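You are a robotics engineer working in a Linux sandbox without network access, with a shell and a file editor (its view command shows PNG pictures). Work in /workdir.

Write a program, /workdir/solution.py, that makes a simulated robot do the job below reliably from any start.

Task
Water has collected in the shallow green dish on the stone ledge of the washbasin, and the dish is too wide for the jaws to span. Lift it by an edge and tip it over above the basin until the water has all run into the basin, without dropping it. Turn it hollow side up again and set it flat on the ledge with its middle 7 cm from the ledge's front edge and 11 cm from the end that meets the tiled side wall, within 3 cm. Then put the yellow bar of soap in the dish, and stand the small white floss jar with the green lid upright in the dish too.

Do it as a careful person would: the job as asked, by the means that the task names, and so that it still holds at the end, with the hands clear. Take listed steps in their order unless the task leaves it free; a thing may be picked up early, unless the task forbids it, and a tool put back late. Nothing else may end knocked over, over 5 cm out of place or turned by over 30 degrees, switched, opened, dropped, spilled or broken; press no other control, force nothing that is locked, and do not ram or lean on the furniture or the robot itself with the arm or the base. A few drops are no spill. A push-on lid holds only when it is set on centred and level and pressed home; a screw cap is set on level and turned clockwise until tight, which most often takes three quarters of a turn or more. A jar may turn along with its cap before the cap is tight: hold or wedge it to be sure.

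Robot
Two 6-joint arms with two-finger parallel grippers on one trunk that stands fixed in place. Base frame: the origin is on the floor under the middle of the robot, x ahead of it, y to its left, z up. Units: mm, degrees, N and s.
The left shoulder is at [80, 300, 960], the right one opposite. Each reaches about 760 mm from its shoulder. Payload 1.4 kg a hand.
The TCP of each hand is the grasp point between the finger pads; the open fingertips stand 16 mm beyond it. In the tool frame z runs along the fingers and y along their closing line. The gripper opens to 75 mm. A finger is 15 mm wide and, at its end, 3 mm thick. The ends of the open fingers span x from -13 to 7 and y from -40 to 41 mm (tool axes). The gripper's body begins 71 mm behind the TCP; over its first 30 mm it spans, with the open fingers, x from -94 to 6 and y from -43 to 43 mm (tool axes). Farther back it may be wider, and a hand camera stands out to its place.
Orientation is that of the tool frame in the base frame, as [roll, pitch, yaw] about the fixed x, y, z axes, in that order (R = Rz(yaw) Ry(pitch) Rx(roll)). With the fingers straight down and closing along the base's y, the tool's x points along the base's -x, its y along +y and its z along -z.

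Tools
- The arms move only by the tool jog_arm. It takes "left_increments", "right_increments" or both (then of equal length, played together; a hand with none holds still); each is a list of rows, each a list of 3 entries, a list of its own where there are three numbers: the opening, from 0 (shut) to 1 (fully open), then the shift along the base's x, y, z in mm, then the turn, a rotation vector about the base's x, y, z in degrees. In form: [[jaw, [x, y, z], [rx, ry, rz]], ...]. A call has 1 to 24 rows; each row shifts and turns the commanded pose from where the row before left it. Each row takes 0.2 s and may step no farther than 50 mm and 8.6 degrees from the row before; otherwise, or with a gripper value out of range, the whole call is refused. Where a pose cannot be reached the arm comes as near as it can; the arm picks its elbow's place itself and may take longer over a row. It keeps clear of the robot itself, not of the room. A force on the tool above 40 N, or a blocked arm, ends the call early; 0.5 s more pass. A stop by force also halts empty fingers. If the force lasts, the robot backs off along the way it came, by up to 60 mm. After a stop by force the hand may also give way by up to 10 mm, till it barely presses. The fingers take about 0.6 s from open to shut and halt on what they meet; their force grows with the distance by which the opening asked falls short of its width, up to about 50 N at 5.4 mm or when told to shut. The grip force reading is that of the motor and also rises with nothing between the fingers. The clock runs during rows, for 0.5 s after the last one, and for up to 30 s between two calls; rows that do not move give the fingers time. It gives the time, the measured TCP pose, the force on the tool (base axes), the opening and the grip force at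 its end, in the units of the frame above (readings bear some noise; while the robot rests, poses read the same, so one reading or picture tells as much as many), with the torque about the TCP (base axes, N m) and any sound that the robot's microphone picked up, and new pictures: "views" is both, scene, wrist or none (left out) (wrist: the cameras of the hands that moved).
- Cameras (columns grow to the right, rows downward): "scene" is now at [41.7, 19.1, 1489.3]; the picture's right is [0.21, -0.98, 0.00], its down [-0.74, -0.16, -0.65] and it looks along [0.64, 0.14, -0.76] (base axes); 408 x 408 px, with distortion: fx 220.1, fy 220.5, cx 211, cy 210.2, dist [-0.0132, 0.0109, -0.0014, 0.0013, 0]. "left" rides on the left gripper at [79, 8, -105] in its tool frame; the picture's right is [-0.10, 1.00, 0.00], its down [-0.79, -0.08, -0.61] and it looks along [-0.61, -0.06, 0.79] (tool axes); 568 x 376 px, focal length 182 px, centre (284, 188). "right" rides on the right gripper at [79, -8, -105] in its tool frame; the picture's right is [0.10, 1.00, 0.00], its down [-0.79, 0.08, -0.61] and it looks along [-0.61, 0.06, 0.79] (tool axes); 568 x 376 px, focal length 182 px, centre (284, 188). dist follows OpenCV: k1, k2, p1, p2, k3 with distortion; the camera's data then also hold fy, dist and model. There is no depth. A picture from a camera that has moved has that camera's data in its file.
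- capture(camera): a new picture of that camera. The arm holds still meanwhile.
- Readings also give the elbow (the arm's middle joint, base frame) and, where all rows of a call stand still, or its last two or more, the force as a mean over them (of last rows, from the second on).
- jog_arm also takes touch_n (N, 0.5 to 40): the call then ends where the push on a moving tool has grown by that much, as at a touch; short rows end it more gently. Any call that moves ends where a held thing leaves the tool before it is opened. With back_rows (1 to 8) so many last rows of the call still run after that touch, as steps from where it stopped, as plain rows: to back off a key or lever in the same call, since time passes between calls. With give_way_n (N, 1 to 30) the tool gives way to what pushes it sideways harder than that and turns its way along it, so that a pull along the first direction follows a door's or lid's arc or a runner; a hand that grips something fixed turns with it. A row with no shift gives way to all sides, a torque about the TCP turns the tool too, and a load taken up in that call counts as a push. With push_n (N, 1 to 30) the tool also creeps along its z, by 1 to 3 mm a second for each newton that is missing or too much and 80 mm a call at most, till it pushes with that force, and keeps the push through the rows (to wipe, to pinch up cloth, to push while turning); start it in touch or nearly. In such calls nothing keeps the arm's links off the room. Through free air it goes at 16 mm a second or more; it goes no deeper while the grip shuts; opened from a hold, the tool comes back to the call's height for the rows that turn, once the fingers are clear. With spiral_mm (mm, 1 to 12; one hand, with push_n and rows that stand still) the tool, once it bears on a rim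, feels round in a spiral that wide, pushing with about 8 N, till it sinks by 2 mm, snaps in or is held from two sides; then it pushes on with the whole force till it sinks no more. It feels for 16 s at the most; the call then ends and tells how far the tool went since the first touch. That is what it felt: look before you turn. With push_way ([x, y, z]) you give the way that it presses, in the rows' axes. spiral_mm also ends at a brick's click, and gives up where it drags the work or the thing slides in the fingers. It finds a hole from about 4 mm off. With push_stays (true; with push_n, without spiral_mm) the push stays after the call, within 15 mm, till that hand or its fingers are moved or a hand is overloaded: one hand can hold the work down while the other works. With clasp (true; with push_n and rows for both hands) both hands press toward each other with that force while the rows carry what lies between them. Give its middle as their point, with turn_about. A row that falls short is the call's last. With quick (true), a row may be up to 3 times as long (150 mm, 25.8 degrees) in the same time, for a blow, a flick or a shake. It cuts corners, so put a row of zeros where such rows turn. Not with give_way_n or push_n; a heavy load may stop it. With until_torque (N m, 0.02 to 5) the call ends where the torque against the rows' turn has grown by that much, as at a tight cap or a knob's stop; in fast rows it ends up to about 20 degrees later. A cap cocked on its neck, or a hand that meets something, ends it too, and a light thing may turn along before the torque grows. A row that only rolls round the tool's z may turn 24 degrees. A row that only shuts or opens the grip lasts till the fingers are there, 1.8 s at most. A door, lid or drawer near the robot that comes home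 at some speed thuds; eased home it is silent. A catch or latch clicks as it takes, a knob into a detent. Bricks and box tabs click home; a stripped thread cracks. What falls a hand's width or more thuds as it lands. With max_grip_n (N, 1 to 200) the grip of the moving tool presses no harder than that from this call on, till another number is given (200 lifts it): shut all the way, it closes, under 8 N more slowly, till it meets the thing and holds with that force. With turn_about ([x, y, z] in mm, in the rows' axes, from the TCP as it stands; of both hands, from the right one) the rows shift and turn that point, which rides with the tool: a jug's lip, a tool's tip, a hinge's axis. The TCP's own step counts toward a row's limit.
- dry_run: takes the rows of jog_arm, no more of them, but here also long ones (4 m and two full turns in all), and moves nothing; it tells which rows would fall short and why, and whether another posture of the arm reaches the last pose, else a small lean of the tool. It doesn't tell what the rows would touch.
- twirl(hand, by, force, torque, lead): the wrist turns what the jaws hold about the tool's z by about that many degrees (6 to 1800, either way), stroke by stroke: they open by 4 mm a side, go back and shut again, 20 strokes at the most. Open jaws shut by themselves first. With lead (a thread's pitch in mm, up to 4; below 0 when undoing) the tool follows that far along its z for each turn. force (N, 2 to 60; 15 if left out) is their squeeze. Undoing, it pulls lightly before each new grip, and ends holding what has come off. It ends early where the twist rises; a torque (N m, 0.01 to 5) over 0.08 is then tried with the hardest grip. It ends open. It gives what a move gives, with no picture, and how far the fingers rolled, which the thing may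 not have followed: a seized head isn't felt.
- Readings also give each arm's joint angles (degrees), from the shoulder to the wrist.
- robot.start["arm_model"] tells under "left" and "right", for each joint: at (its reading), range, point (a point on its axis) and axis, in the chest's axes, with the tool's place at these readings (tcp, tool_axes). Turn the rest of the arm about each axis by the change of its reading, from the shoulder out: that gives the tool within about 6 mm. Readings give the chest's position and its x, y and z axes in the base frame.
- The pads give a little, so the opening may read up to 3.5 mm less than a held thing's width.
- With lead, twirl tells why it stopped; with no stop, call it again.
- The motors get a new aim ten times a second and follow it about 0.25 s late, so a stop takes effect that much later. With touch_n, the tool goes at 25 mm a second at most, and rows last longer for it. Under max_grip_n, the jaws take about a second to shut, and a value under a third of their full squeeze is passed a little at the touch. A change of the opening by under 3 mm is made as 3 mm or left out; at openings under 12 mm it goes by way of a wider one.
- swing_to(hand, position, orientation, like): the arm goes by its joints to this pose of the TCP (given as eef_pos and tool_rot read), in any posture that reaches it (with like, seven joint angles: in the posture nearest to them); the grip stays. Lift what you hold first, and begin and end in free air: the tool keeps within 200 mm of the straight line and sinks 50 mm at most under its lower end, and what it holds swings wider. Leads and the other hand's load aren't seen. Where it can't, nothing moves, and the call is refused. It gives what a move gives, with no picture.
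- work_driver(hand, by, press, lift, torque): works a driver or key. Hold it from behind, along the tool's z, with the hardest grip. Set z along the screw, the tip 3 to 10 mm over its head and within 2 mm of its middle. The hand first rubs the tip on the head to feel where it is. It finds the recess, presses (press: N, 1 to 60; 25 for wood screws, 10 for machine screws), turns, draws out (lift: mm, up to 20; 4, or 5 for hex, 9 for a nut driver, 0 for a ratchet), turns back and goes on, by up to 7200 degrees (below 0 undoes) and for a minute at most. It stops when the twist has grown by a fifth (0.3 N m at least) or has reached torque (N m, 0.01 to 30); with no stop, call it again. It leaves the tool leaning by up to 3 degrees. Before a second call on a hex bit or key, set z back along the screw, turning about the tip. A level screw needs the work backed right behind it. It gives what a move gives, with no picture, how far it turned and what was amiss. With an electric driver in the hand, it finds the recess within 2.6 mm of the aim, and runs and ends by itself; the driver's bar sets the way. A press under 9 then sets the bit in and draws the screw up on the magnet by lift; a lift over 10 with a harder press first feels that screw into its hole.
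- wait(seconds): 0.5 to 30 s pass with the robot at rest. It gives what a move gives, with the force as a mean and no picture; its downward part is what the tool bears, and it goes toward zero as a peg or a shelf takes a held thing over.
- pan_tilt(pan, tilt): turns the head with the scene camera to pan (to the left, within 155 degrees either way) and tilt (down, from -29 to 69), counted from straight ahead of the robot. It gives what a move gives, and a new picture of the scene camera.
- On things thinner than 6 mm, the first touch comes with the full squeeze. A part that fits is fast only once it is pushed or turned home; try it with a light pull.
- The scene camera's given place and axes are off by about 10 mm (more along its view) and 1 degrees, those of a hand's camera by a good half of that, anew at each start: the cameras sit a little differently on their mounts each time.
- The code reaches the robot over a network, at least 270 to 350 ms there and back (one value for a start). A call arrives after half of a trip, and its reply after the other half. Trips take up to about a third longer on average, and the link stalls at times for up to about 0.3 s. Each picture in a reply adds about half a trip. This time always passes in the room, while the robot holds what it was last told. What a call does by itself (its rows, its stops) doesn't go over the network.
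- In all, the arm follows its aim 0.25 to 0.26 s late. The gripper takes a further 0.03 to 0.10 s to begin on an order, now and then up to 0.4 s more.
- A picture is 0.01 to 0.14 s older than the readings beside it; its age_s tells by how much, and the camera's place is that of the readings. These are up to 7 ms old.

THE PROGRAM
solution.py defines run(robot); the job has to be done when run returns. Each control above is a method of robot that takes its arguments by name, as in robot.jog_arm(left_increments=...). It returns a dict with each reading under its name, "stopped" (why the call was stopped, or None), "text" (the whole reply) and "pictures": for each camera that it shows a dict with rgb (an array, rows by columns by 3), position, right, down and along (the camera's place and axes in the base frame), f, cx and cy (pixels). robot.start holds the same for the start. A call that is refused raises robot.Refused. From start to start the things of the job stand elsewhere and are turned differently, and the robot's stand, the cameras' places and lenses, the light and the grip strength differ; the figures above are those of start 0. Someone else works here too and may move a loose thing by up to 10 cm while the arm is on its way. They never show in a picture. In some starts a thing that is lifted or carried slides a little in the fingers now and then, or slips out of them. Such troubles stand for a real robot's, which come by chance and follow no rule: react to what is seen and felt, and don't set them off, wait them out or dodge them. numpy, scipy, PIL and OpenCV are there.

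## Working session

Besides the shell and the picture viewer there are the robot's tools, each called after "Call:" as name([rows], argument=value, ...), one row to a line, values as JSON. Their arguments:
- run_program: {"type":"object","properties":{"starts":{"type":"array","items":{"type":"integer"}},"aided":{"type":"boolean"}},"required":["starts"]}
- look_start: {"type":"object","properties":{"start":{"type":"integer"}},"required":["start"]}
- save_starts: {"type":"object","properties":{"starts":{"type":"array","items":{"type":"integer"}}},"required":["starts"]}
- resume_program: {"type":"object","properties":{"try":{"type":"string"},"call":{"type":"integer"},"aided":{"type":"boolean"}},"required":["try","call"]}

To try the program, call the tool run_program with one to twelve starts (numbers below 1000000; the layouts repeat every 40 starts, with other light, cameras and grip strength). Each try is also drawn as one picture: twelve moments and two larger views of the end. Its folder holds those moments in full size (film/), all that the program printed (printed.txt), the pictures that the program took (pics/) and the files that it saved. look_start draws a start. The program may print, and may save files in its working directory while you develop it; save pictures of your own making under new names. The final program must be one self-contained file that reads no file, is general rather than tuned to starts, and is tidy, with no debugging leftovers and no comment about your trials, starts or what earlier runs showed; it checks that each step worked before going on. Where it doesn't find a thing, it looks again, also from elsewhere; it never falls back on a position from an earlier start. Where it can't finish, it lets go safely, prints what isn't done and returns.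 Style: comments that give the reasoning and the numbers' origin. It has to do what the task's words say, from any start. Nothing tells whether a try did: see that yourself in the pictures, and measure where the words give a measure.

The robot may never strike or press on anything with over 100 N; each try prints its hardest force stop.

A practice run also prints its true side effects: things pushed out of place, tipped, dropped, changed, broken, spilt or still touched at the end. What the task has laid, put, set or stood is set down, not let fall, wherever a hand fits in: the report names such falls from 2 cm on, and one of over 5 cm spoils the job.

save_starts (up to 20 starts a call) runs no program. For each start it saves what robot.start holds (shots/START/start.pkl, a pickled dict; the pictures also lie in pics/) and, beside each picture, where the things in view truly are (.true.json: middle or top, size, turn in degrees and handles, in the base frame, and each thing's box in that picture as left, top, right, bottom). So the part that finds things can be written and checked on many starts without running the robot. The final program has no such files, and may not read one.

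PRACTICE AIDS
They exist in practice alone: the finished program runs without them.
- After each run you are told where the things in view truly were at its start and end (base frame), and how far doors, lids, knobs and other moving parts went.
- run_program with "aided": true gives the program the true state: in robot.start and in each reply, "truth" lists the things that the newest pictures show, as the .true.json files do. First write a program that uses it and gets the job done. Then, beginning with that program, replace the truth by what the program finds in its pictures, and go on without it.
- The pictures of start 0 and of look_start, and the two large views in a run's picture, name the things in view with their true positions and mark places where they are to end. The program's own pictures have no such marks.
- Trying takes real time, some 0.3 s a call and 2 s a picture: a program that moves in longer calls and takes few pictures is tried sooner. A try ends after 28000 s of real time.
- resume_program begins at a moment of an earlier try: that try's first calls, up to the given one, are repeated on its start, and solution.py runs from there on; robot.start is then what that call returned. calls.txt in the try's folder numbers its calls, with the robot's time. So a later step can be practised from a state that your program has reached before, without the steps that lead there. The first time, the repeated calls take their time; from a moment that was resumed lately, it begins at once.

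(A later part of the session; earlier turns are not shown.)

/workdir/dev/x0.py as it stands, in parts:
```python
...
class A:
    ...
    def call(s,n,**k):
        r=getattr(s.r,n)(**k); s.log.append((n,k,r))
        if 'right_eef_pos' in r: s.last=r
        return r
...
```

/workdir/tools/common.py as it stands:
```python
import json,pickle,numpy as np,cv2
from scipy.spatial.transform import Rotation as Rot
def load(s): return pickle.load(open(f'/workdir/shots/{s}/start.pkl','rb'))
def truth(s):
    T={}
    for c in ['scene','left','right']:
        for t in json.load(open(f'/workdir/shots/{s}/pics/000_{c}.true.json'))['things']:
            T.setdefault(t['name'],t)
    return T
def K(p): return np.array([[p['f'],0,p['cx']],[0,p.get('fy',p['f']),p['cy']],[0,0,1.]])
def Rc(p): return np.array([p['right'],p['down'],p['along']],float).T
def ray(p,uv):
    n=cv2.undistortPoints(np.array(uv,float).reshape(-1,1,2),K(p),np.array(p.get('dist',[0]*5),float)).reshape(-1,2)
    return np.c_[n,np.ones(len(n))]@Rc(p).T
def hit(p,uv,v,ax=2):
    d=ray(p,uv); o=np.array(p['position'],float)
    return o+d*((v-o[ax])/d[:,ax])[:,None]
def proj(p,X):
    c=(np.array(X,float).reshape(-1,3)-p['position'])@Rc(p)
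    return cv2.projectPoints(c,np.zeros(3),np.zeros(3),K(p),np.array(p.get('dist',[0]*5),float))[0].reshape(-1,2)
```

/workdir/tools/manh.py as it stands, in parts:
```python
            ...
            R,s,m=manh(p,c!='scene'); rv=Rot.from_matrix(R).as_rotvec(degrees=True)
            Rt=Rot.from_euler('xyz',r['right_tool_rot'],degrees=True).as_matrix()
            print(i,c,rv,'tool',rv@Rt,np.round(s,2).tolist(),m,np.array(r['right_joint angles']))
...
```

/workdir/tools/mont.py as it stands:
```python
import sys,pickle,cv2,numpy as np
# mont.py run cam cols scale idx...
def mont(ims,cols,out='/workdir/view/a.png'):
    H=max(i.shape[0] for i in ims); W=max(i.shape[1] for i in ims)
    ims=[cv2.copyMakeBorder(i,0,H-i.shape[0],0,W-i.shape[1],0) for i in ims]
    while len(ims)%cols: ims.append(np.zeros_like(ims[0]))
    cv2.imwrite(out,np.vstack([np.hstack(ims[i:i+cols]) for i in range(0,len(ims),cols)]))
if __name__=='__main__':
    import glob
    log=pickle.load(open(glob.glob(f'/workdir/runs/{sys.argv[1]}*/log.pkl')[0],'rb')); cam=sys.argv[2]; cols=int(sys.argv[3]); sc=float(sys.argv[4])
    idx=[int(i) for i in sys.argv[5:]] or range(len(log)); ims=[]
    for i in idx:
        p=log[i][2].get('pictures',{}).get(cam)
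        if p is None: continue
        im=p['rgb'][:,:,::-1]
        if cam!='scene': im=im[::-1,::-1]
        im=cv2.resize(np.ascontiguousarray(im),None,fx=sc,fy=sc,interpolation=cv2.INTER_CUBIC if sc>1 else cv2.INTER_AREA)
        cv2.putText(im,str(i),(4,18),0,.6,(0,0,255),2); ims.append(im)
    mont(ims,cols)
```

Call:
run_program(starts=[6,13,2,11,10], aided=true)

```text
start 6: the program ran to its end; ended at 51 s after 19 calls; force stops 0; side effects: none; picture: runs/005_start6/film.png
truly, at the start (base frame, mm): laundry tablet dish middle [673.0, -68.0, 760.0], turned 90.0 degrees; wash basin middle [713.0, 293.0, 615.0], turned 0.0 degrees; vanity ledge top [750.0, -90.0, 748.0], turned 0.0 degrees; laundry soap bar middle [601.0, 74.0, 813.0], turned -6.0 degrees; floss jar middle [488.0, 126.0, 818.0], turned -90.0 degrees; basin tap lever middle [826.0, 293.0, 898.0], turned to -0.0 degrees (shut 0.0, open 28.0); toothbrush middle [802.0, 415.0, 809.0], turned 92.0 degrees
truly, at the end (base frame, mm): laundry tablet dish middle [673.0, -68.0, 760.0], turned 90.0 degrees; wash basin middle [713.0, 293.0, 615.0], turned 0.0 degrees; vanity ledge top [750.0, -90.0, 748.0], turned 0.0 degrees; laundry soap bar middle [601.0, 74.0, 813.0], turned -6.0 degrees; floss jar middle [488.0, 126.0, 818.0], turned -90.0 degrees; hand wash pump middle [882.0, 0.0, 908.0], slid to -0.0 (shut 0.0, open 13.0); basin plug middle [860.0, 123.0, 810.0], turned 0.0 degrees; hand wash pump bottle middle [889.0, 0.0, 814.0], turned -90.0 degrees; rinsing cup middle [889.0, -85.0, 798.0], turned 0.0 degrees
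truly, parts that move: basin tap lever turns from 0 (shut) to 28 (open) degrees: -0 at the start, -0 to -0 on the way, -0 at the end; hand wash pump slides from 0 (shut) to 13 (open) mm: -0 at the start, -0 to -0 on the way, -0 at the end
  0.5] F [-3.2, -1.1, -1.6] q [23.4, 15.4, 0.0, 97.2, 57.4, 91.8, 12.9] 75.1 None
4 right t 9.1 cmd [470. -10. 930.] err [ -9.2 -13.5  -2.6] [-0.3  0.4 -0.7] F [1.3, 0.4, -0.3] q [34.1, 63.5, 0.0, 18.3, 88.9, 92.5, 14.6] 75.1 None
5 right t 11.6 cmd [500. -80. 900.] err [ -9.6 -10.5   2.6] [ 0.5 -0.8 -0.1] F [-9.5, -4.9, -3.0] q [25.9, 44.4, 0.0, 59.9, 61.2, 96.5, 25.3] 75.1 None
6 right t 13.8 cmd [560. -80. 900.] err [ -8.9 -10.   -2.1] [ 0.4  0.  -0.5] F [4.1, 1.5, 0.4] q [24.7, 44.3, 0.0, 63.9, 43.2, 99.6, 17.9] 75.1 None
7 right t 16.0 cmd [620. -60. 860.] err [ -6.7 -12.3   6.5] [ 0.7 -0.9 -0.2] F [1.5, 0.3, 1.5] q [26.0, 49.8, 0.0, 68.2, 19.0, 107.9, 19.3] 75.1 None
8 right t 17.8 cmd [620. -80. 830.] err [-7.5 -7.5  7.3] [ 0.8 -1.2 -0.4] F [1.8, 1.1, 1.3] q [24.5, 50.2, 0.0, 74.8, 11.5, 107.2, 18.3] 75.1 None
9 right t 19.9 cmd [600. -80. 820.] err [ -9.8 -10.3  -8.7] [ 0.3  0.3 -0.8] F [4.0, 2.5, -1.9] q [24.0, 46.1, 0.0, 91.9, -6.7, 101.0, 10.0] 75.1 None
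10 right t 22.6 cmd [560. -80. 860.] err [ -8.8 -10.3  -6.1] [-0.3  0.6 -0.4] F [4.1, 2.0, -2.0] q [20.1, 33.8, 0.0, 104.1, -7.4, 88.2, 31.8] 75.1 None
11 right t 26.0 cmd [560. -80. 860.] err [ -8.8 -11.9   1.9] [ 1.3 -0.6 -0.4] F [-4.3, -3.4, 0.4] q [33.6, 45.1, 0.0, 79.1, 21.7, 129.4, 11.6] 75.1 None
12 right t 28.8 cmd [560. -10. 900.] err [-9.7 -9.7  3.7] [ 0.8 -0.7 -0.5] F [-5.5, -2.2, -1.1] q [30.3, 45.4, 0.0, 63.1, 35.6, 93.1, 4.9] 75.1 None
13 right t 31.1 cmd [620.  50. 890.] err [-10.8 -13.5   2.3] [ 0.4  0.4 -0.2] F [-5.5, -5.2, -0.3] q [32.5, 56.0, 0.0, 53.8, 20.6, 95.5, 5.4] 75.1 None
14 right t 33.5 cmd [500.  90. 900.] err [ -8.4 -14.2 -11.6] [-0.5  0.7 -0.3] F [0.4, -0.9, -2.0] q [41.8, 50.2, 0.0, 57.4, 38.4, 94.0, 5.9] 75.1 None
15 right t 36.4 cmd [480. 190. 910.] err [ -6.  -13.7   5.5] [ 0.9  0.2 -0.8] F [0.1, -0.4, 1.3] q [46.0, 51.8, 0.0, 56.5, 22.5, 75.7, -11.3] 75.1 None
16 right t 40.2 cmd [540. 150. 950.] err [ -9.5  -8.7 -10.5] [-0.1  1.1  0.1] F [4.0, 4.0, -0.1] q [36.0, 45.8, 0.0, 81.2, -16.6, 72.8, 48.6] 75.1 None
17 right t 43.6 cmd [560. 150. 980.] err [ -6.7 -11.4   6.9] [ 0.6 -0.4 -0.4] F [-0.2, -0.4, 1.8] q [37.3, 50.1, 0.0, 92.1, -53.8, 87.8, 100.2] 75.1 None
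18 right t 48.9 cmd [500. -10. 930.] err [ -6.8 -11.1   2.1] [ 0.7 -0.2 -0.8] F [-4.6, -4.3, -2.2] q [33.7, 43.7, 0.0, 56.0, 55.9, 97.7, 18.0] 75.1 None
19 right t 51.1 cmd [500. -10. 930.] err [ -6.8 -11.    2.1] [ 0.7 -0.3 -0.6] F [-0.7, -0.6, 1.7] q [33.8, 43.7, 0.0, 56.1, 55.8, 97.7, 17.8] 22.0 None

start 13: the program ran to its end; ended at 51 s after 19 calls; force stops 0; side effects: none; picture: runs/005_start13/film.png
truly, at the start (base frame, mm): laundry tablet dish middle [731.0, -162.0, 760.0], turned 90.0 degrees; wash basin middle [713.0, 243.0, 615.0], turned 0.0 degrees; vanity ledge top [750.0, -140.0, 748.0], turned 0.0 degrees; laundry soap bar middle [630.0, 25.0, 813.0], turned 0.0 degrees; floss jar middle [474.0, 97.0, 818.0], turned 172.0 degrees; toothbrush middle [802.0, 365.0, 809.0], turned 92.0 degrees; basin tap lever middle [826.0, 243.0, 898.0], turned to -0.0 degrees (shut 0.0, open 28.0); toothbrush middle [822.0, 385.0, 809.0], turned 86.0 degrees; teal hand towel middle [698.0, 603.0, 766.0], its own corners [[543.0, 515.0, 747.0], [558.0, 515.0, 762.0], [561.0, 489.0, 754.0], [543.0, 521.0, 781.0]], 28% lying open
truly, at the end (base frame, mm): laundry tablet dish middle [731.0, -162.0, 760.0], turned 90.0 degrees; wash basin middle [713.0, 243.0, 615.0], turned 0.0 degrees; vanity ledge top [750.0, -140.0, 748.0], turned 0.0 degrees; laundry soap bar middle [630.0, 25.0, 813.0], turned 0.0 degrees; floss jar middle [474.0, 97.0, 818.0], turned 172.0 degrees; hand wash pump middle [868.0, -50.0, 908.0], slid to -0.0 (shut 0.0, open 13.0); hand wash pump bottle middle [875.0, -50.0, 814.0], turned -90.0 degrees; rinsing cup middle [875.0, -135.0, 798.0], turned 0.0 degrees; basin plug middle [860.0, 73.0, 810.0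], turned 0.0 degrees; soap bar middle [875.0, -225.0, 761.0], turned 10.0 degrees; basin tap lever middle [826.0, 243.0, 898.0], turned to -0.0 degrees (shut 0.0, open 28.0)
truly, parts that move: basin tap lever turns from 0 (shut) to 28 (open) degrees: -0 at the start, -0 to -0 on the way, -0 at the end; hand wash pump slides from 0 (shut) to 13 (open) mm: -0 at the start, -0 to -0 on the way, -0 at the end
160.  930.] err [-0.8 -0.9 -1.9] [ 0.3 -0.2  0.2] F [-2.9, -2.4, -0.8] q [23.5, 15.4, 0.0, 97.9, 56.5, 92.1, 13.2] 75.0 None
4 right t 9.2 cmd [470. -60. 930.] err [ 0.3 -0.6  0.8] [ 0.1 -0.4 -0.7] F [-8.6, -5.2, -3.4] q [29.9, 52.0, 0.0, 39.6, 78.1, 91.9, 10.5] 75.0 None
5 right t 11.6 cmd [ 500. -130.  900.] err [-3.   1.9 -8. ] [-0.4  1.1  0.4] F [6.7, 2.4, 0.9] q [21.5, 44.2, 0.0, 62.5, 60.3, 95.3, 20.4] 75.0 None
6 right t 13.8 cmd [ 560. -130.  900.] err [-0.7  2.  -5.5] [-0.2  0.8  0.1] F [4.5, 2.1, 0.3] q [20.2, 43.2, 0.0, 66.5, 42.0, 97.4, 13.3] 75.0 None
7 right t 15.9 cmd [ 620. -110.  860.] err [ 1.  -2.7  4.8] [ 0.2 -0.5  0.1] F [-0.7, -0.2, 1.3] q [21.5, 47.9, 0.0, 72.1, 16.6, 105.0, 15.5] 75.0 None
8 right t 17.7 cmd [ 620. -130.  830.] err [0.1 1.4 7.3] [ 0.2 -0.8 -0.1] F [0.7, 0.4, 1.3] q [19.9, 48.4, 0.0, 78.0, 9.5, 104.1, 14.4] 75.0 None
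9 right t 19.7 cmd [ 600. -130.  820.] err [-1.2  0.9 -7. ] [-0.2  0.6 -0.3] F [4.1, 2.6, -1.0] q [19.2, 44.8, 0.0, 93.9, -7.6, 97.2, 6.1] 75.0 None
10 right t 22.3 cmd [ 560. -130.  860.] err [-0.3  1.6 -5.8] [-0.6  0.8  0.2] F [4.4, 2.1, -1.4] q [14.8, 33.3, 0.0, 104.5, -6.8, 83.8, 27.7] 75.0 None
11 right t 25.7 cmd [ 560. -130.  860.] err [0.6 0.3 4.4] [ 0.9 -0.2 -0.3] F [-4.4, -4.1, 0.7] q [29.2, 42.1, 0.0, 84.2, 17.2, 126.9, 6.8] 75.0 None
12 right t 28.5 cmd [560. -60. 900.] err [1.  2.2 3.5] [ 0.3 -0.6 -0.1] F [-4.9, -0.3, -1.2] q [25.9, 43.3, 0.0, 66.8, 34.2, 90.6, 0.8] 75.0 None
13 right t 30.7 cmd [620.   0. 890.] err [ 0.9 -2.2  5.5] [-0.1 -0.2  0.3] F [-3.8, -1.5, 0.0] q [28.5, 52.6, 0.0, 59.6, 17.9, 92.6, 2.0] 75.0 None
14 right t 33.1 cmd [500.  40. 900.] err [ 0.4  1.4 -9.1] [-0.7  0.6  0. ] F [0.9, -0.5, -1.9] q [38.2, 45.6, 0.0, 65.0, 35.3, 92.0, 2.4] 75.0 None
15 right t 35.9 cmd [480. 140. 910.] err [ 1.3 -1.6  4. ] [ 0.2 -0.3 -0.4] F [0.9, 2.2, -0.1] q [42.7, 46.0, 0.0, 66.9, 18.9, 73.5, -14.5] 75.0 None
16 right t 39.6 cmd [540. 100. 950.] err [-0.9  1.5 -8.9] [-0.7  0.8  0.5] F [5.3, 3.1, -1.8] q [31.7, 42.5, 0.0, 86.2, -17.4, 68.8, 46.2] 75.0 None
17 right t 43.0 cmd [560. 100. 980.] err [0.9 0.7 7.7] [-0.  -1.   0.2] F [-0.2, -0.8, 2.1] q [32.9, 47.3, 0.0, 97.3, -56.1, 82.8, 99.5] 75.0 None
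18 right t 48.2 cmd [500. -60. 930.] err [2.1 0.6 3.9] [ 0.5 -0.5 -0. ] F [0.7, 0.1, 1.5] q [29.4, 39.6, 0.0, 62.7, 52.7, 95.9, 13.2] 75.0 None
19 right t 50.4 cmd [500. -60. 930.] err [ 1.2 -0.1  3.5] [ 0.4 -0.3  0.1] F [-5.8, -2.6, -1.1] q [29.3, 39.6, 0.0, 62.7, 52.9, 95.8, 13.0] 22.1 None

start 2: the program ran to its end; ended at 52 s after 19 calls; force stops 0; side effects: none; picture: runs/005_start2/film.png
truly, at the start (base frame, mm): laundry tablet dish middle [628.0, -103.0, 760.0], turned 90.0 degrees; wash basin middle [713.0, 243.0, 615.0], turned 0.0 degrees; vanity ledge top [750.0, -140.0, 748.0], turned 0.0 degrees; laundry soap bar middle [683.0, 29.0, 813.0], turned -176.0 degrees; floss jar middle [551.0, 34.0, 818.0], turned 46.0 degrees; toothbrush middle [802.0, 365.0, 809.0], turned 92.0 degrees; basin tap lever middle [826.0, 243.0, 898.0], turned to -0.0 degrees (shut 0.0, open 28.0); toothbrush middle [822.0, 385.0, 809.0], turned 86.0 degrees; teal hand towel middle [698.0, 603.0, 766.0], its own corners [[543.0, 515.0, 747.0], [558.0, 515.0, 762.0], [561.0, 489.0, 754.0], [543.0, 521.0, 781.0]], 28% lying open
truly, at the end (base frame, mm): laundry tablet dish middle [628.0, -103.0, 760.0], turned 90.0 degrees; wash basin middle [713.0, 243.0, 615.0], turned 0.0 degrees; vanity ledge top [750.0, -140.0, 748.0], turned 0.0 degrees; laundry soap bar middle [683.0, 29.0, 813.0], turned -176.0 degrees; floss jar middle [551.0, 34.0, 818.0], turned 46.0 degrees; hand wash pump middle [868.0, -50.0, 908.0], slid to -0.0 (shut 0.0, open 13.0); hand wash pump bottle middle [875.0, -50.0, 814.0], turned -90.0 degrees; rinsing cup middle [875.0, -135.0, 798.0], turned 0.0 degrees; basin plug middle [860.0, 73.0, 810.0], turned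 0.0 degrees; soap bar middle [875.0, -225.0, 761.0], turned 10.0 degrees; basin tap lever middle [826.0, 243.0, 898.0], turned to -0.0 degrees (shut 0.0, open 28.0)
truly, parts that move: basin tap lever turns from 0 (shut) to 28 (open) degrees: -0 at the start, -0 to -0 on the way, -0 at the end; hand wash pump slides from 0 (shut) to 13 (open) mm: -0 at the start, -0 to -0 on the way, -0 at the end
60.  930.] err [-0.8  0.8  0.7] [ 0.4 -0.   0.1] F [-2.2, -1.2, -0.5] q [23.7, 15.6, 0.0, 97.0, 57.4, 92.0, 13.5] 75.0 None
4 right t 9.3 cmd [470. -60. 930.] err [ 1.  -1.   5.2] [ 0.3 -0.8 -0.4] F [-6.8, -4.0, -2.7] q [29.9, 52.0, 0.0, 38.6, 78.8, 91.9, 10.1] 75.0 None
5 right t 11.8 cmd [ 500. -130.  900.] err [-1.5  1.7 -5.9] [-0.3  1.   0.8] F [5.8, 3.1, 1.6] q [21.4, 44.4, 0.0, 61.7, 60.9, 95.1, 20.0] 75.0 None
6 right t 14.0 cmd [ 560. -130.  900.] err [-1.5  3.8 -4.1] [0.  0.8 0. ] F [5.8, 2.2, -0.1] q [20.5, 43.1, 0.0, 66.4, 42.2, 97.4, 13.6] 75.0 None
7 right t 16.2 cmd [ 620. -110.  860.] err [ 0.7 -0.7  8.3] [ 0.1 -0.4  0. ] F [-2.7, -1.7, 1.2] q [21.8, 47.7, 0.0, 71.5, 17.4, 105.2, 15.7] 75.0 None
8 right t 18.1 cmd [ 620. -130.  830.] err [0.7 4.1 9.2] [ 0.1 -0.7 -0.3] F [-1.0, 0.7, 1.8] q [20.2, 48.7, 0.0, 77.0, 10.5, 104.3, 14.7] 75.0 None
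9 right t 20.1 cmd [ 600. -130.  820.] err [-2.5  1.6 -8.4] [-0.4  0.9 -0. ] F [5.4, 2.2, -2.4] q [19.4, 44.9, 0.0, 93.7, -7.3, 97.2, 6.0] 75.0 None
10 right t 22.7 cmd [ 560. -130.  860.] err [-0.4  0.8 -4.7] [-0.7  0.6  0.1] F [4.3, 1.8, -2.0] q [14.8, 33.0, 0.0, 104.8, -6.9, 84.0, 27.7] 75.0 None
11 right t 26.2 cmd [ 560. -130.  860.] err [ 0.3 -0.8  3.5] [ 0.8 -0.4 -0.2] F [-2.5, -1.1, 0.7] q [29.2, 42.0, 0.0, 84.7, 16.7, 127.0, 6.7] 75.0 None
12 right t 29.1 cmd [560. -60. 900.] err [-0.7  0.9  6.7] [ 0.2 -0.6 -0.2] F [-3.1, -0.9, 0.4] q [25.9, 42.8, 0.0, 66.8, 34.7, 90.7, 0.8] 75.0 None
13 right t 31.3 cmd [620.   0. 890.] err [-1.4 -1.4  5.3] [-0.   0.2  0.4] F [-6.8, -3.8, -0.1] q [28.6, 52.2, 0.0, 60.1, 17.8, 92.4, 2.2] 75.0 None
14 right t 33.9 cmd [500.  40. 900.] err [ 2.   1.3 -6. ] [-0.1  0.   0.1] F [4.5, 3.3, 0.1] q [38.0, 45.0, 0.0, 65.7, 34.4, 91.7, 2.3] 75.0 None
15 right t 36.7 cmd [480. 140. 910.] err [ 1.3 -3.8  3.8] [-0.2  0.2 -0.9] F [-5.2, -5.2, -0.2] q [42.6, 46.0, 0.0, 66.4, 19.9, 73.7, -14.2] 75.0 None
16 right t 40.5 cmd [540. 100. 950.] err [-2.3  3.5 -9.2] [-0.6  0.5  0.8] F [4.2, 2.2, -1.2] q [31.9, 42.6, 0.0, 86.4, -17.9, 68.6, 46.1] 75.0 None
17 right t 43.9 cmd [560. 100. 980.] err [1.9 0.3 7.4] [ 0.1 -0.6  0.2] F [1.0, 0.5, 2.1] q [32.9, 47.4, 0.0, 97.1, -55.8, 82.7, 99.8] 75.0 None
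18 right t 49.2 cmd [500. -60. 930.] err [1.2 0.5 3.7] [ 0.5 -0.3 -0.3] F [-6.4, -3.5, -1.7] q [29.4, 39.6, 0.0, 62.7, 53.0, 95.9, 13.5] 75.0 None
19 right t 51.4 cmd [500. -60. 930.] err [1.5 0.8 3.1] [ 0.5 -0.3 -0.2] F [1.9, 0.7, 2.0] q [29.4, 39.8, 0.0, 62.5, 52.9, 96.0, 13.4] 22.5 None

start 11: the program ran to its end; ended at 50 s after 19 calls; force stops 0; side effects: none; picture: runs/005_start11/film.png
truly, at the start (base frame, mm): laundry tablet dish middle [770.0, -139.0, 760.0], turned 90.0 degrees; wash basin middle [763.0, 243.0, 615.0], turned 0.0 degrees; vanity ledge top [800.0, -140.0, 748.0], turned 0.0 degrees; laundry soap bar middle [680.0, 25.0, 813.0], turned 0.0 degrees; floss jar middle [526.0, 22.0, 818.0], turned -75.0 degrees
truly, at the end (base frame, mm): laundry tablet dish middle [770.0, -139.0, 760.0], turned 90.0 degrees; wash basin middle [763.0, 243.0, 615.0], turned 0.0 degrees; vanity ledge top [800.0, -140.0, 748.0], turned 0.0 degrees; laundry soap bar middle [680.0, 25.0, 813.0], turned 0.0 degrees; floss jar middle [526.0, 22.0, 818.0], turned -75.0 degrees; hand wash pump middle [931.0, -50.0, 908.0], slid to -0.0 (shut 0.0, open 13.0); hand wash pump bottle middle [938.0, -50.0, 814.0], turned -90.0 degrees; basin plug middle [910.0, 73.0, 810.0], turned 0.0 degrees; rinsing cup middle [938.0, -135.0, 798.0], turned 0.0 degrees
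truly, parts that move: hand wash pump slides from 0 (shut) to 13 (open) mm: -0 at the start, -0 to -0 on the way, -0 at the end; basin tap lever turns from 0 (shut) to 28 (open) degrees: -0 at the start, -0 to -0 on the way, -0 at the end
 -2.0] q [23.8, 16.6, 0.0, 97.4, 57.5, 92.1, 13.4] 75.1 None
4 right t 8.6 cmd [520. -60. 930.] err [-12.1 -13.1   5.1] [ 1.7 -3.7 -2.2] F [-7.5, -3.6, -1.8] q [26.7, 61.5, 0.0, 20.6, 84.0, 91.8, 8.7] 75.1 None
5 right t 11.0 cmd [ 550. -130.  900.] err [-24.5 -14.9  -3.5] [ 0.2  0.2 -1.1] F [8.2, 1.6, 1.6] q [18.4, 49.4, 0.0, 52.4, 64.1, 94.8, 19.0] 75.1 None
6 right t 13.1 cmd [ 610. -130.  900.] err [-27.3 -15.   -8. ] [ 0.5  0.9 -1.6] F [0.5, -0.5, -2.1] q [17.4, 48.1, 0.0, 58.6, 44.9, 96.3, 12.5] 75.1 None
7 right t 15.4 cmd [ 670. -110.  860.] err [-23.5 -17.5   7.7] [ 1.3 -0.7 -1.1] F [0.7, -0.9, 1.5] q [18.9, 52.2, 0.0, 63.8, 19.8, 103.3, 15.1] 75.1 None
8 right t 17.2 cmd [ 670. -130.  830.] err [-24.  -14.6   7.6] [ 1.1 -0.8 -1.4] F [-0.2, 0.6, 1.3] q [17.3, 52.8, 0.0, 69.9, 12.9, 102.5, 14.0] 75.1 None
9 right t 19.2 cmd [ 650. -130.  820.] err [-27.1 -15.6  -8.7] [ 0.7  0.9 -1.6] F [6.2, 1.7, -1.8] q [16.5, 48.3, 0.0, 87.4, -4.7, 95.6, 6.0] 75.1 None
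10 right t 21.7 cmd [ 610. -130.  860.] err [-24.5 -16.   -7.4] [ 0.3  1.1 -1.2] F [4.7, 2.1, -1.9] q [11.8, 37.2, 0.0, 98.4, -4.3, 82.1, 27.4] 75.1 None
11 right t 25.1 cmd [ 610. -130.  860.] err [-24.5 -16.4   3. ] [ 1.6 -0.9 -1.1] F [-5.0, -4.0, 1.4] q [26.1, 44.9, 0.0, 80.1, 16.4, 125.3, 4.8] 75.1 None
12 right t 27.9 cmd [610. -60. 900.] err [-26.  -14.9   4.8] [ 1.  -0.3 -1.7] F [-3.9, -1.6, 0.0] q [23.0, 47.3, 0.0, 59.6, 37.4, 89.2, 0.2] 75.1 None
13 right t 30.0 cmd [670.   0. 890.] err [-26.1 -17.6   4.9] [ 1.   0.3 -1.1] F [-5.1, -2.7, 0.6] q [25.9, 56.9, 0.0, 51.8, 21.2, 90.9, 2.1] 75.1 None
14 right t 32.4 cmd [550.  40. 900.] err [-22.8 -16.   -6.9] [ 0.4  0.4 -1.7] F [5.8, 4.7, 0.1] q [34.7, 47.9, 0.0, 60.9, 36.3, 90.4, 1.4] 75.1 None
15 right t 35.2 cmd [530. 140. 910.] err [-23.8 -19.9   5.5] [ 0.8  0.7 -2. ] F [-3.7, -3.1, 0.6] q [39.3, 47.9, 0.0, 63.1, 21.3, 71.3, -14.9] 75.1 None
16 right t 39.2 cmd [590. 100. 950.] err [-25.8 -13.6 -10.4] [ 0.3  1.8 -0.2] F [4.6, 2.7, -1.2] q [28.7, 45.7, 0.0, 81.1, -15.3, 66.0, 46.6] 75.1 None
17 right t 42.5 cmd [610. 100. 980.] err [-23.3 -16.4   7.7] [ 0.9  0.4 -0. ] F [0.4, 0.0, 1.9] q [29.8, 49.4, 0.0, 92.9, -53.6, 79.9, 101.2] 75.1 None
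18 right t 47.7 cmd [550. -60. 930.] err [-23.1 -16.1   2.5] [ 1.  -0.3 -1.9] F [-4.2, -2.9, -0.8] q [26.1, 43.9, 0.0, 55.7, 55.3, 94.8, 12.1] 75.1 None
19 right t 49.9 cmd [550. -60. 930.] err [-24.3 -16.6  -0.1] [ 0.5 -0.1 -1.5] F [-4.5, -3.0, -1.7] q [26.2, 43.9, 0.0, 56.2, 55.1, 94.9, 11.7] 22.9 None

start 10: the program ran to its end; ended at 50 s after 19 calls; force stops 0; side effects: none; picture: runs/005_start10/film.png
truly, at the start (base frame, mm): laundry tablet dish middle [724.0, -223.0, 760.0], turned 90.0 degrees; wash basin middle [713.0, 193.0, 615.0], turned 0.0 degrees; vanity ledge top [750.0, -190.0, 748.0], turned 0.0 degrees; laundry soap bar middle [630.0, -25.0, 813.0], turned 0.0 degrees; floss jar middle [507.0, -32.0, 818.0], turned 90.0 degrees; teal hand towel middle [698.0, 553.0, 766.0], its own corners [[543.0, 465.0, 747.0], [558.0, 465.0, 762.0], [561.0, 439.0, 754.0], [543.0, 471.0, 781.0]], 28% lying open; toothbrush middle [802.0, 315.0, 809.0], turned 92.0 degrees; toothbrush middle [822.0, 335.0, 809.0], turned 86.0 degrees; basin tap lever middle [826.0, 193.0, 898.0], turned to -0.0 degrees (shut 0.0, open 28.0)
truly, at the end (base frame, mm): laundry tablet dish middle [724.0, -223.0, 760.0], turned 90.0 degrees; wash basin middle [713.0, 193.0, 615.0], turned 0.0 degrees; vanity ledge top [750.0, -190.0, 748.0], turned 0.0 degrees; laundry soap bar middle [630.0, -25.0, 813.0], turned 0.0 degrees; floss jar middle [507.0, -32.0, 818.0], turned 90.0 degrees; hand wash pump middle [868.0, -100.0, 908.0], slid to -0.0 (shut 0.0, open 13.0); hand wash pump bottle middle [875.0, -100.0, 814.0], turned -90.0 degrees; basin plug middle [860.0, 23.0, 810.0], turned 0.0 degrees; rinsing cup middle [875.0, -185.0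, 798.0], turned 0.0 degrees; soap bar middle [875.0, -275.0, 761.0], turned 10.0 degrees; basin tap lever middle [826.0, 193.0, 898.0], turned to -0.0 degrees (shut 0.0, open 28.0)
truly, parts that move: basin tap lever turns from 0 (shut) to 28 (open) degrees: -0 at the start, -0 to -0 on the way, -0 at the end; hand wash pump slides from 0 (shut) to 13 (open) mm: -0 at the start, -0 to -0 on the way, -0 at the end
r [ 0.2  0.5 -0.2] [ 0.3 -0.  -0. ] F [-3.3, -2.1, -1.6] q [23.7, 15.8, 0.0, 97.0, 57.3, 92.1, 13.6] 75.0 None
4 right t 8.9 cmd [ 470. -110.  930.] err [-3.4 -1.2  2.9] [ 0.1 -0.5 -0.5] F [-6.7, -2.9, -2.3] q [24.8, 42.0, 0.0, 57.0, 70.6, 91.0, 5.2] 75.0 None
5 right t 11.3 cmd [ 500. -180.  900.] err [-2.9  0.1 -5.9] [-0.3  0.7  0.4] F [5.7, 2.1, 1.0] q [15.4, 39.1, 0.0, 70.7, 56.4, 93.9, 14.5] 75.0 None
6 right t 13.5 cmd [ 560. -180.  900.] err [-1.9  0.3 -3.7] [0.  0.7 0. ] F [3.5, 1.1, 0.8] q [14.3, 38.6, 0.0, 73.9, 38.5, 94.5, 8.1] 75.0 None
7 right t 15.7 cmd [ 620. -160.  860.] err [ 0.8 -0.8  8.4] [-0.1 -0.5  0.1] F [-0.9, 0.9, 2.4] q [16.4, 43.8, 0.0, 78.8, 13.1, 101.6, 11.5] 75.0 None
8 right t 17.4 cmd [ 620. -180.  830.] err [ 1.2  2.1 10. ] [ 0.1 -0.6 -0.3] F [0.8, -0.5, 1.5] q [14.5, 45.3, 0.0, 83.2, 6.8, 100.3, 10.5] 75.0 None
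9 right t 19.4 cmd [ 600. -180.  820.] err [-3.1  1.  -8.6] [-0.3  1.5 -0.2] F [4.7, 0.9, -3.4] q [13.3, 42.4, 0.0, 98.2, -9.1, 92.6, 2.2] 75.0 None
10 right t 22.0 cmd [ 560. -180.  860.] err [-0.5 -0.2 -5.6] [-0.4  0.3  0.1] F [4.4, 0.9, -0.5] q [7.9, 31.3, 0.0, 108.0, -8.0, 78.6, 23.4] 75.0 None
11 right t 25.4 cmd [ 560. -180.  860.] err [ 0.  -0.1  3.1] [ 0.7 -0.2 -0.4] F [-3.8, -2.1, 0.8] q [23.7, 37.3, 0.0, 93.5, 9.7, 123.7, 1.5] 75.0 None
12 right t 28.2 cmd [ 560. -110.  900.] err [-0.9  1.4  3.8] [ 0.2 -0.6 -0.1] F [-6.0, -1.3, -1.5] q [20.5, 38.0, 0.0, 75.7, 30.9, 87.5, -3.7] 75.0 None
13 right t 30.4 cmd [620. -50. 890.] err [-2.6 -3.8  0.8] [ 0.1 -0.1  0.3] F [-3.5, -2.3, 0.8] q [23.5, 45.9, 0.0, 72.8, 11.2, 88.6, -1.1] 75.0 None
14 right t 32.7 cmd [500. -10. 900.] err [ 2.   3.4 -4.4] [-0.1  0.1  0.3] F [4.1, 3.3, -0.5] q [33.4, 37.9, 0.0, 77.4, 29.8, 88.9, -1.6] 75.0 None
15 right t 35.5 cmd [480.  90. 910.] err [ 0.2 -1.9  1.9] [-0.  -0.  -0.5] F [-8.0, -7.0, -0.1] q [38.3, 38.2, 0.0, 80.3, 14.5, 70.2, -17.5] 75.0 None
16 right t 39.3 cmd [540.  50. 950.] err [ 0.1  4.1 -5.6] [-0.5  0.4  0.7] F [4.1, 1.9, 0.2] q [26.7, 37.7, 0.0, 93.8, -19.8, 63.9, 44.2] 75.0 None
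17 right t 42.6 cmd [560.  50. 980.] err [1.8 0.6 7. ] [-0.  -0.7  0. ] F [0.0, 0.2, 2.1] q [27.6, 43.4, 0.0, 105.2, -60.1, 77.7, 99.8] 75.0 None
18 right t 47.8 cmd [ 500. -110.  930.] err [0.8 1.2 1.5] [ 0.4 -0.3 -0.2] F [-4.4, -1.4, -0.8] q [23.9, 33.5, 0.0, 73.2, 48.1, 93.6, 8.3] 75.0 None
19 right t 50.0 cmd [ 500. -110.  930.] err [1.  1.1 1.3] [ 0.1 -0.4 -0.1] F [-0.5, -0.6, -0.4] q [24.0, 33.6, 0.0, 73.0, 48.2, 93.9, 8.2] 23.1 None
```

```bash
cd /workdir; python3 - <<'E'
import sys; sys.path.insert(0,'tools')
from common import *
from mont import mont
ims=[]
for s in [6,13,2,11,10]:
    log=pickle.load(open(f'runs/005_start{s}/log.pkl','rb'))
    for i in [4,6,12]:
        ims.append(np.ascontiguousarray(log[i][2]['pictures']['right']['rgb'][::-1,::-1,::-1])[60:])
mont(ims,3)
E
```

```text
(no output)
```

View /workdir/view/a.png

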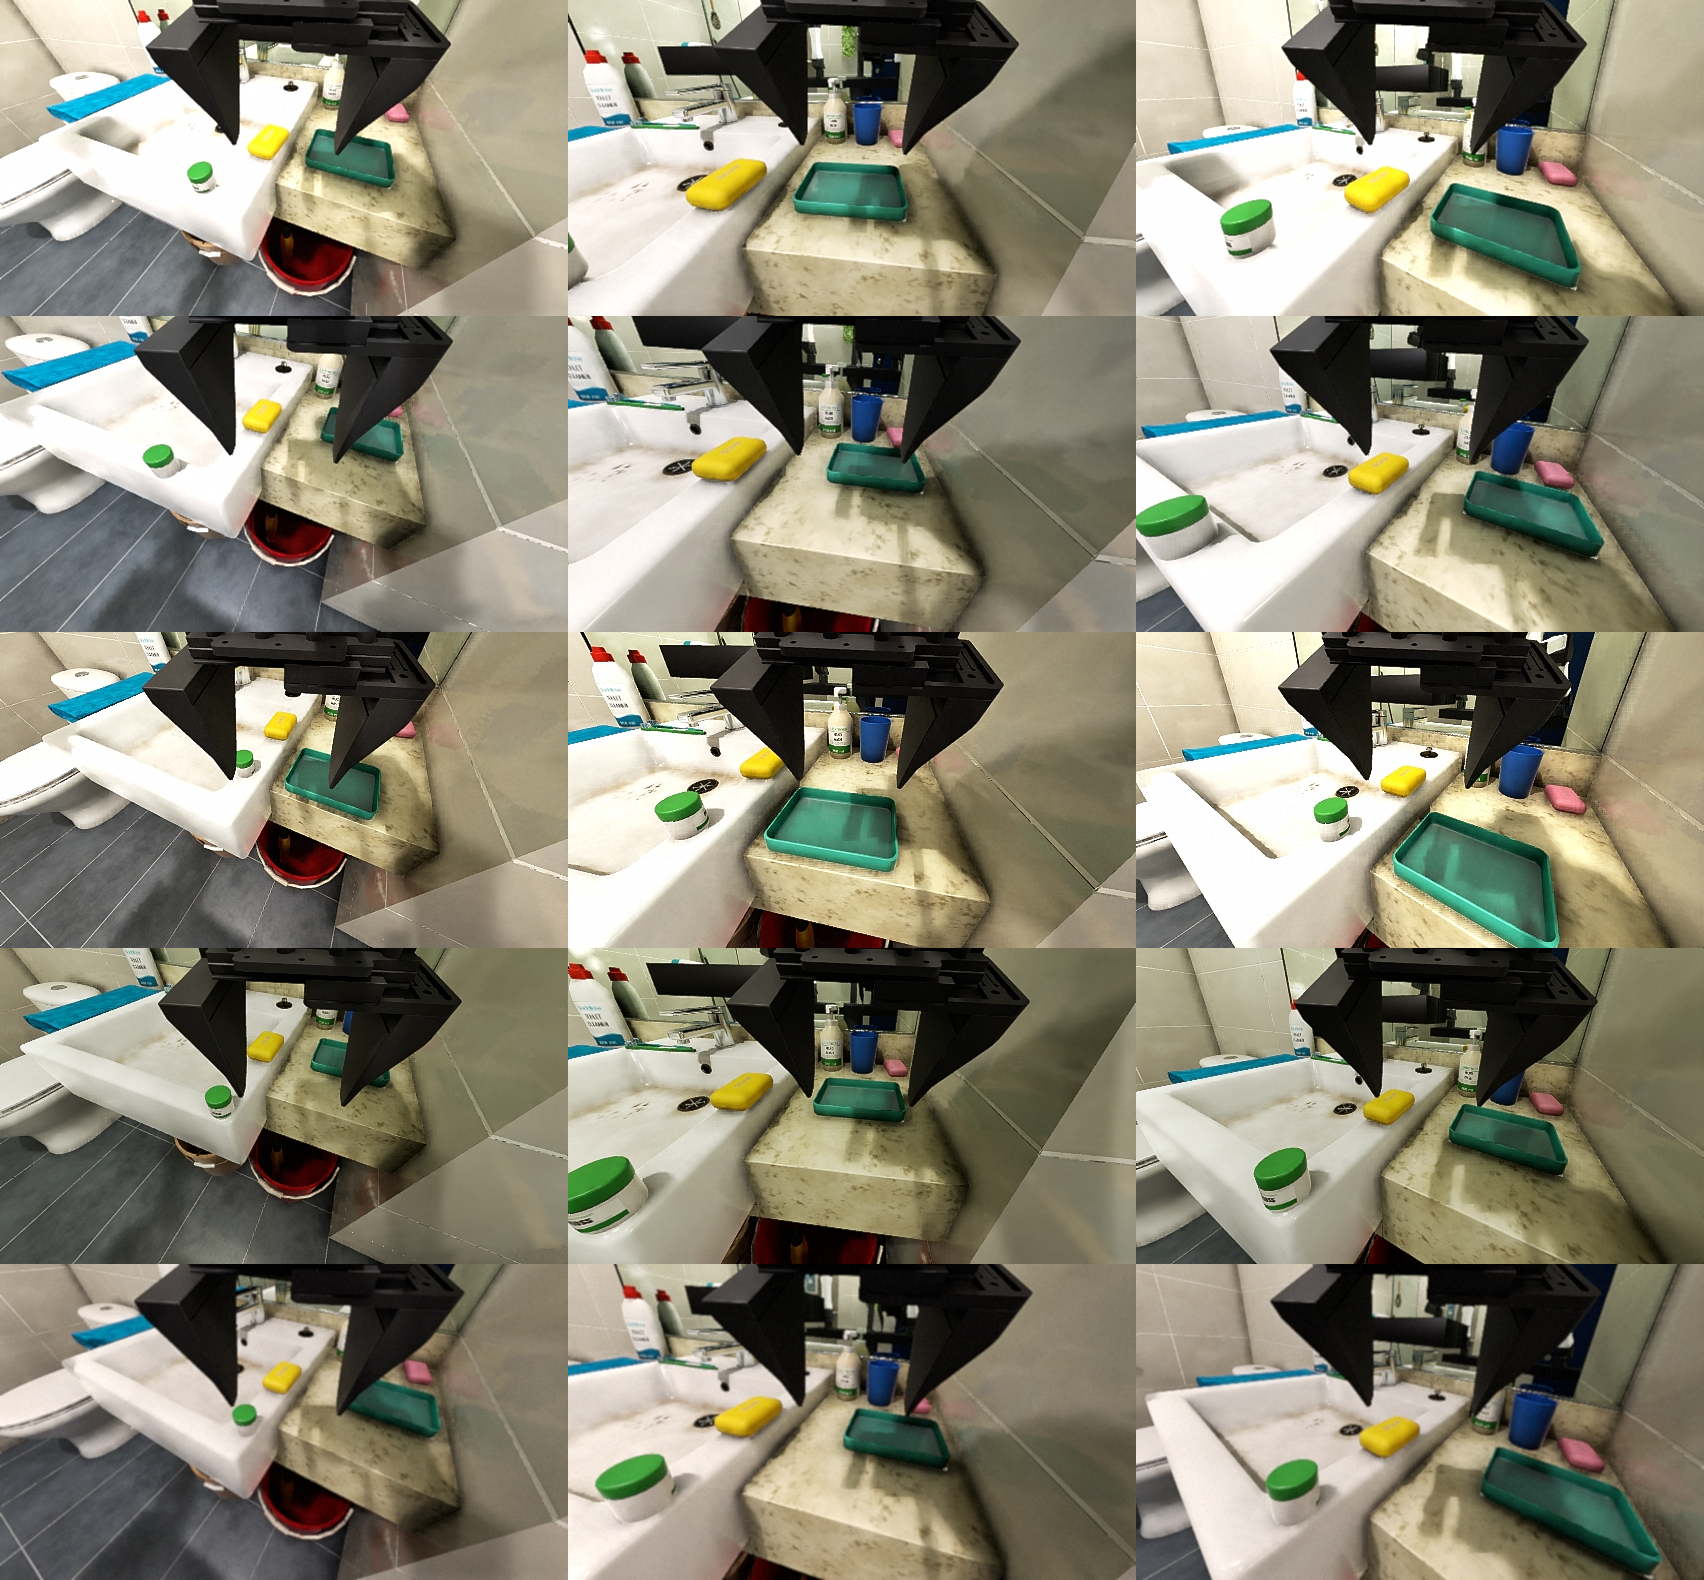

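```bash
cd /workdir; python3 - <<'E'
import sys; sys.path.insert(0,'tools')
from common import *
np.set_printoptions(precision=0,suppress=True,linewidth=200)
res={}
for s in range(40):
    d=load(s); p=d['pictures']['scene']; hsv=cv2.cvtColor(p['rgb'].astype(np.float32)/255,cv2.COLOR_RGB2HSV)
    for t in json.load(open(f'shots/{s}/pics/000_scene.true.json'))['things']:
        if 'box' not in t or t['name'] not in('laundry tablet dish','laundry soap bar','floss jar','teal hand towel'): continue
        l,u,r,b=t['box']; x=hsv[u:b,l:r].reshape(-1,3)
        lo,hi={'laundry tablet dish':(130,200),'laundry soap bar':(30,70),'floss jar':(90,160),'teal hand towel':(170,220)}[t['name']]
        x=x[(x[:,0]>lo)&(x[:,0]<hi)&(x[:,1]>.3)]; x=x[x[:,1]>np.percentile(x[:,1],40)] if len(x) else x
        if len(x): res.setdefault(t['name'],[]).append(np.r_[np.median(x,0)*[1,100,100],len(x)])
for k,v in res.items(): print(k,len(v),np.min(v,0),np.median(v,0),np.max(v,0))
from mont import mont
ims=[]
for s,i in [(6,6),(13,12),(2,12),(11,6),(10,12),(10,6)]:
    log=pickle.load(open(f'runs/005_start{s}/log.pkl','rb')); rgb=log[i][2]['pictures']['right']['rgb'][::-1,::-1][100:]
    hsv=cv2.cvtColor(cv2.GaussianBlur(rgb.astype(np.float32)/255,(0,0),.6),cv2.COLOR_RGB2HSV); h,sa,v=cv2.split(hsv)
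    im=(rgb*.4).astype(np.uint8)
    im[(h>143)&(h<185)&(sa>.25)&(v>.08)]=(0,120,120)
    im[(h>143)&(h<185)&(sa>.5)&(v>.08)]=(0,255,255)
    im[(h>38)&(h<62)&(sa>.62)&(v>.35)]=(255,255,0)
    im[(h>100)&(h<143)&(sa>.4)&(v>.15)]=(0,255,0)
    ims.append(im[:,:,::-1])
mont(ims,3)
E
```

```text
laundry tablet dish 40 [153.  51.  35. 223.] [163.  56.  45. 349.] [178.  62.  59. 548.]
laundry soap bar 40 [49. 71. 73. 58.] [ 53.  79.  90. 104.] [ 59.  87. 100. 156.]
floss jar 40 [111.  52.  47.  15.] [119.  58.  64.  24.] [133.  65.  79.  38.]
teal hand towel 23 [189.  98.  58. 185.] [192.  99.  69. 368.] [197. 100.  90. 749.]
```

View /workdir/view/a.png

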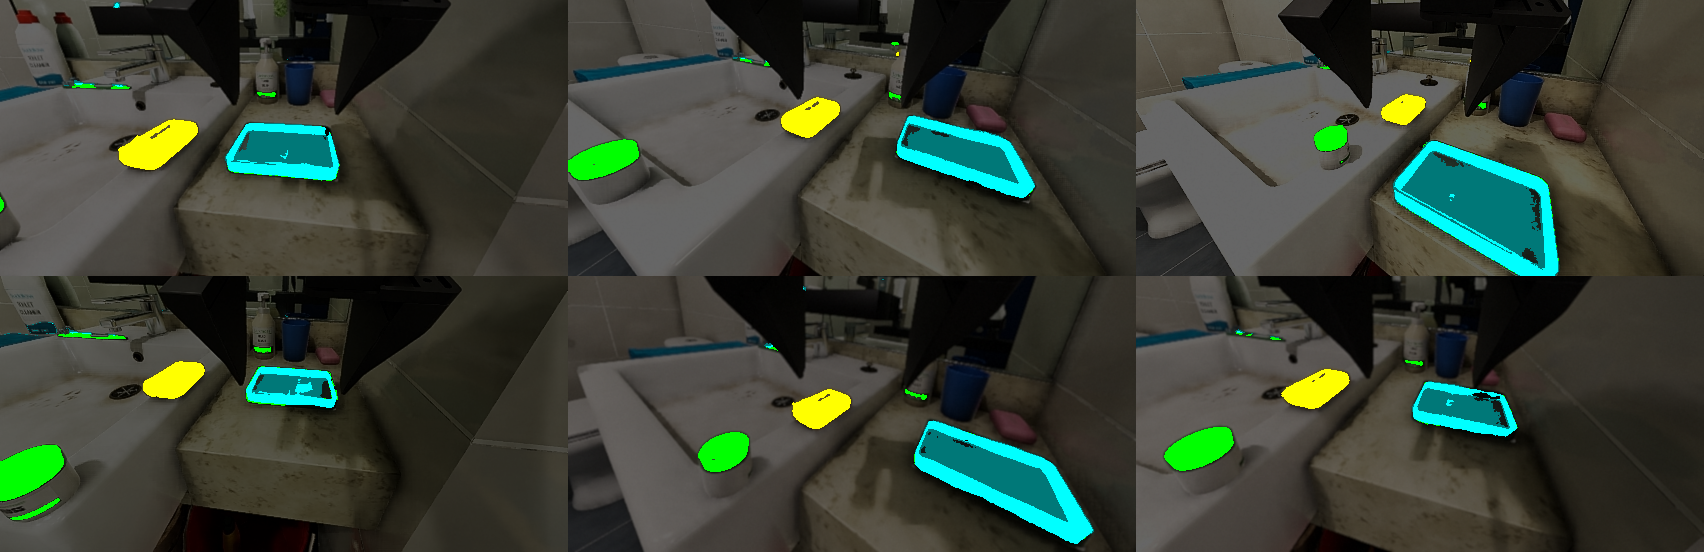

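```bash
cd /workdir; python3 - <<'E'
import sys; sys.path.insert(0,'tools')
from common import *
log=pickle.load(open(f'runs/005_start6/log.pkl','rb'))
st=np.array([r['pictures']['right']['rgb'] for n,k,r in log[3:19]])
m=np.percentile(st,70,axis=0).astype(np.uint8)
im=(255*(m/255.)**.5).astype(np.uint8)[145:330,100:430,::-1]
im=cv2.resize(im,None,fx=5,fy=5,interpolation=cv2.INTER_CUBIC)
for u in range(100,430,20): cv2.putText(im,str(u),((u-100)*5,12),0,.4,(0,0,255)); cv2.line(im,((u-100)*5+2,14),((u-100)*5+2,24),(0,0,255))
for v in range(160,330,20): cv2.putText(im,str(v),(12,(v-145)*5+6),0,.4,(0,0,255)); cv2.line(im,(0,(v-145)*5+2),(10,(v-145)*5+2),(0,0,255))
cv2.imwrite('view/a.png',im)
r=log[5][2]; p=r['pictures']['right']; R=Rot.from_euler('xyz',r['right_tool_rot'],degrees=True).as_matrix()
print(R.T@(p['position']-r['right_eef_pos']), R.T@Rc(p))
for X in [[7,37.5,16],[7,-37.5,16],[-5,37.5,16],[-5,-37.5,16]]: print(X,proj(p,R@X+r['right_eef_pos']))
for s in range(0,40,5):
    r=load(s);p=r['pictures']['right']; R=Rot.from_euler('xyz',r['right_tool_rot'],degrees=True).as_matrix()
    print(np.round(R.T@(p['position']-r['right_eef_pos']),1), np.round((R.T@Rc(p))[:,2],3),p['f'],r['right_gripper_width'])
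E
```

```text
[  78.60489908   -7.14589596 -105.24270052] [[ 9.71135155e-02 -7.86591854e-01 -6.09771930e-01]
 [ 9.95314250e-01  7.64095828e-02  5.99046317e-02]
 [-6.07586039e-04 -6.12758680e-01  7.90320719e-01]]
[7, 37.5, 16] [[331.76224844 169.4139446 ]]
[7, -37.5, 16] [[234.90295912 161.25188181]]
[-5, 37.5, 16] [[328.00909878 181.78521529]]
[-5, -37.5, 16] [[235.92199969 174.41846532]]
[  79.9   -7.8 -105.4] [-0.61   0.061  0.79 ] 181.5 75.0
[  78.8   -7.3 -105. ] [-0.61   0.059  0.79 ] 181.5 75.1
[  79.4   -7.9 -105.2] [-0.608  0.058  0.792] 181.5 75.0
[  79.6   -7.1 -105.3] [-0.61  0.06  0.79] 181.5 75.0
[  79.9   -7.3 -105.5] [-0.609  0.061  0.791] 181.5 74.9
[  80.2   -7.8 -105.2] [-0.608  0.059  0.792] 181.5 75.0
[  79.7   -7.9 -105.2] [-0.608  0.061  0.791] 181.5 75.1
[  79.3   -7.3 -105.6] [-0.611  0.059  0.79 ] 181.5 74.9
```

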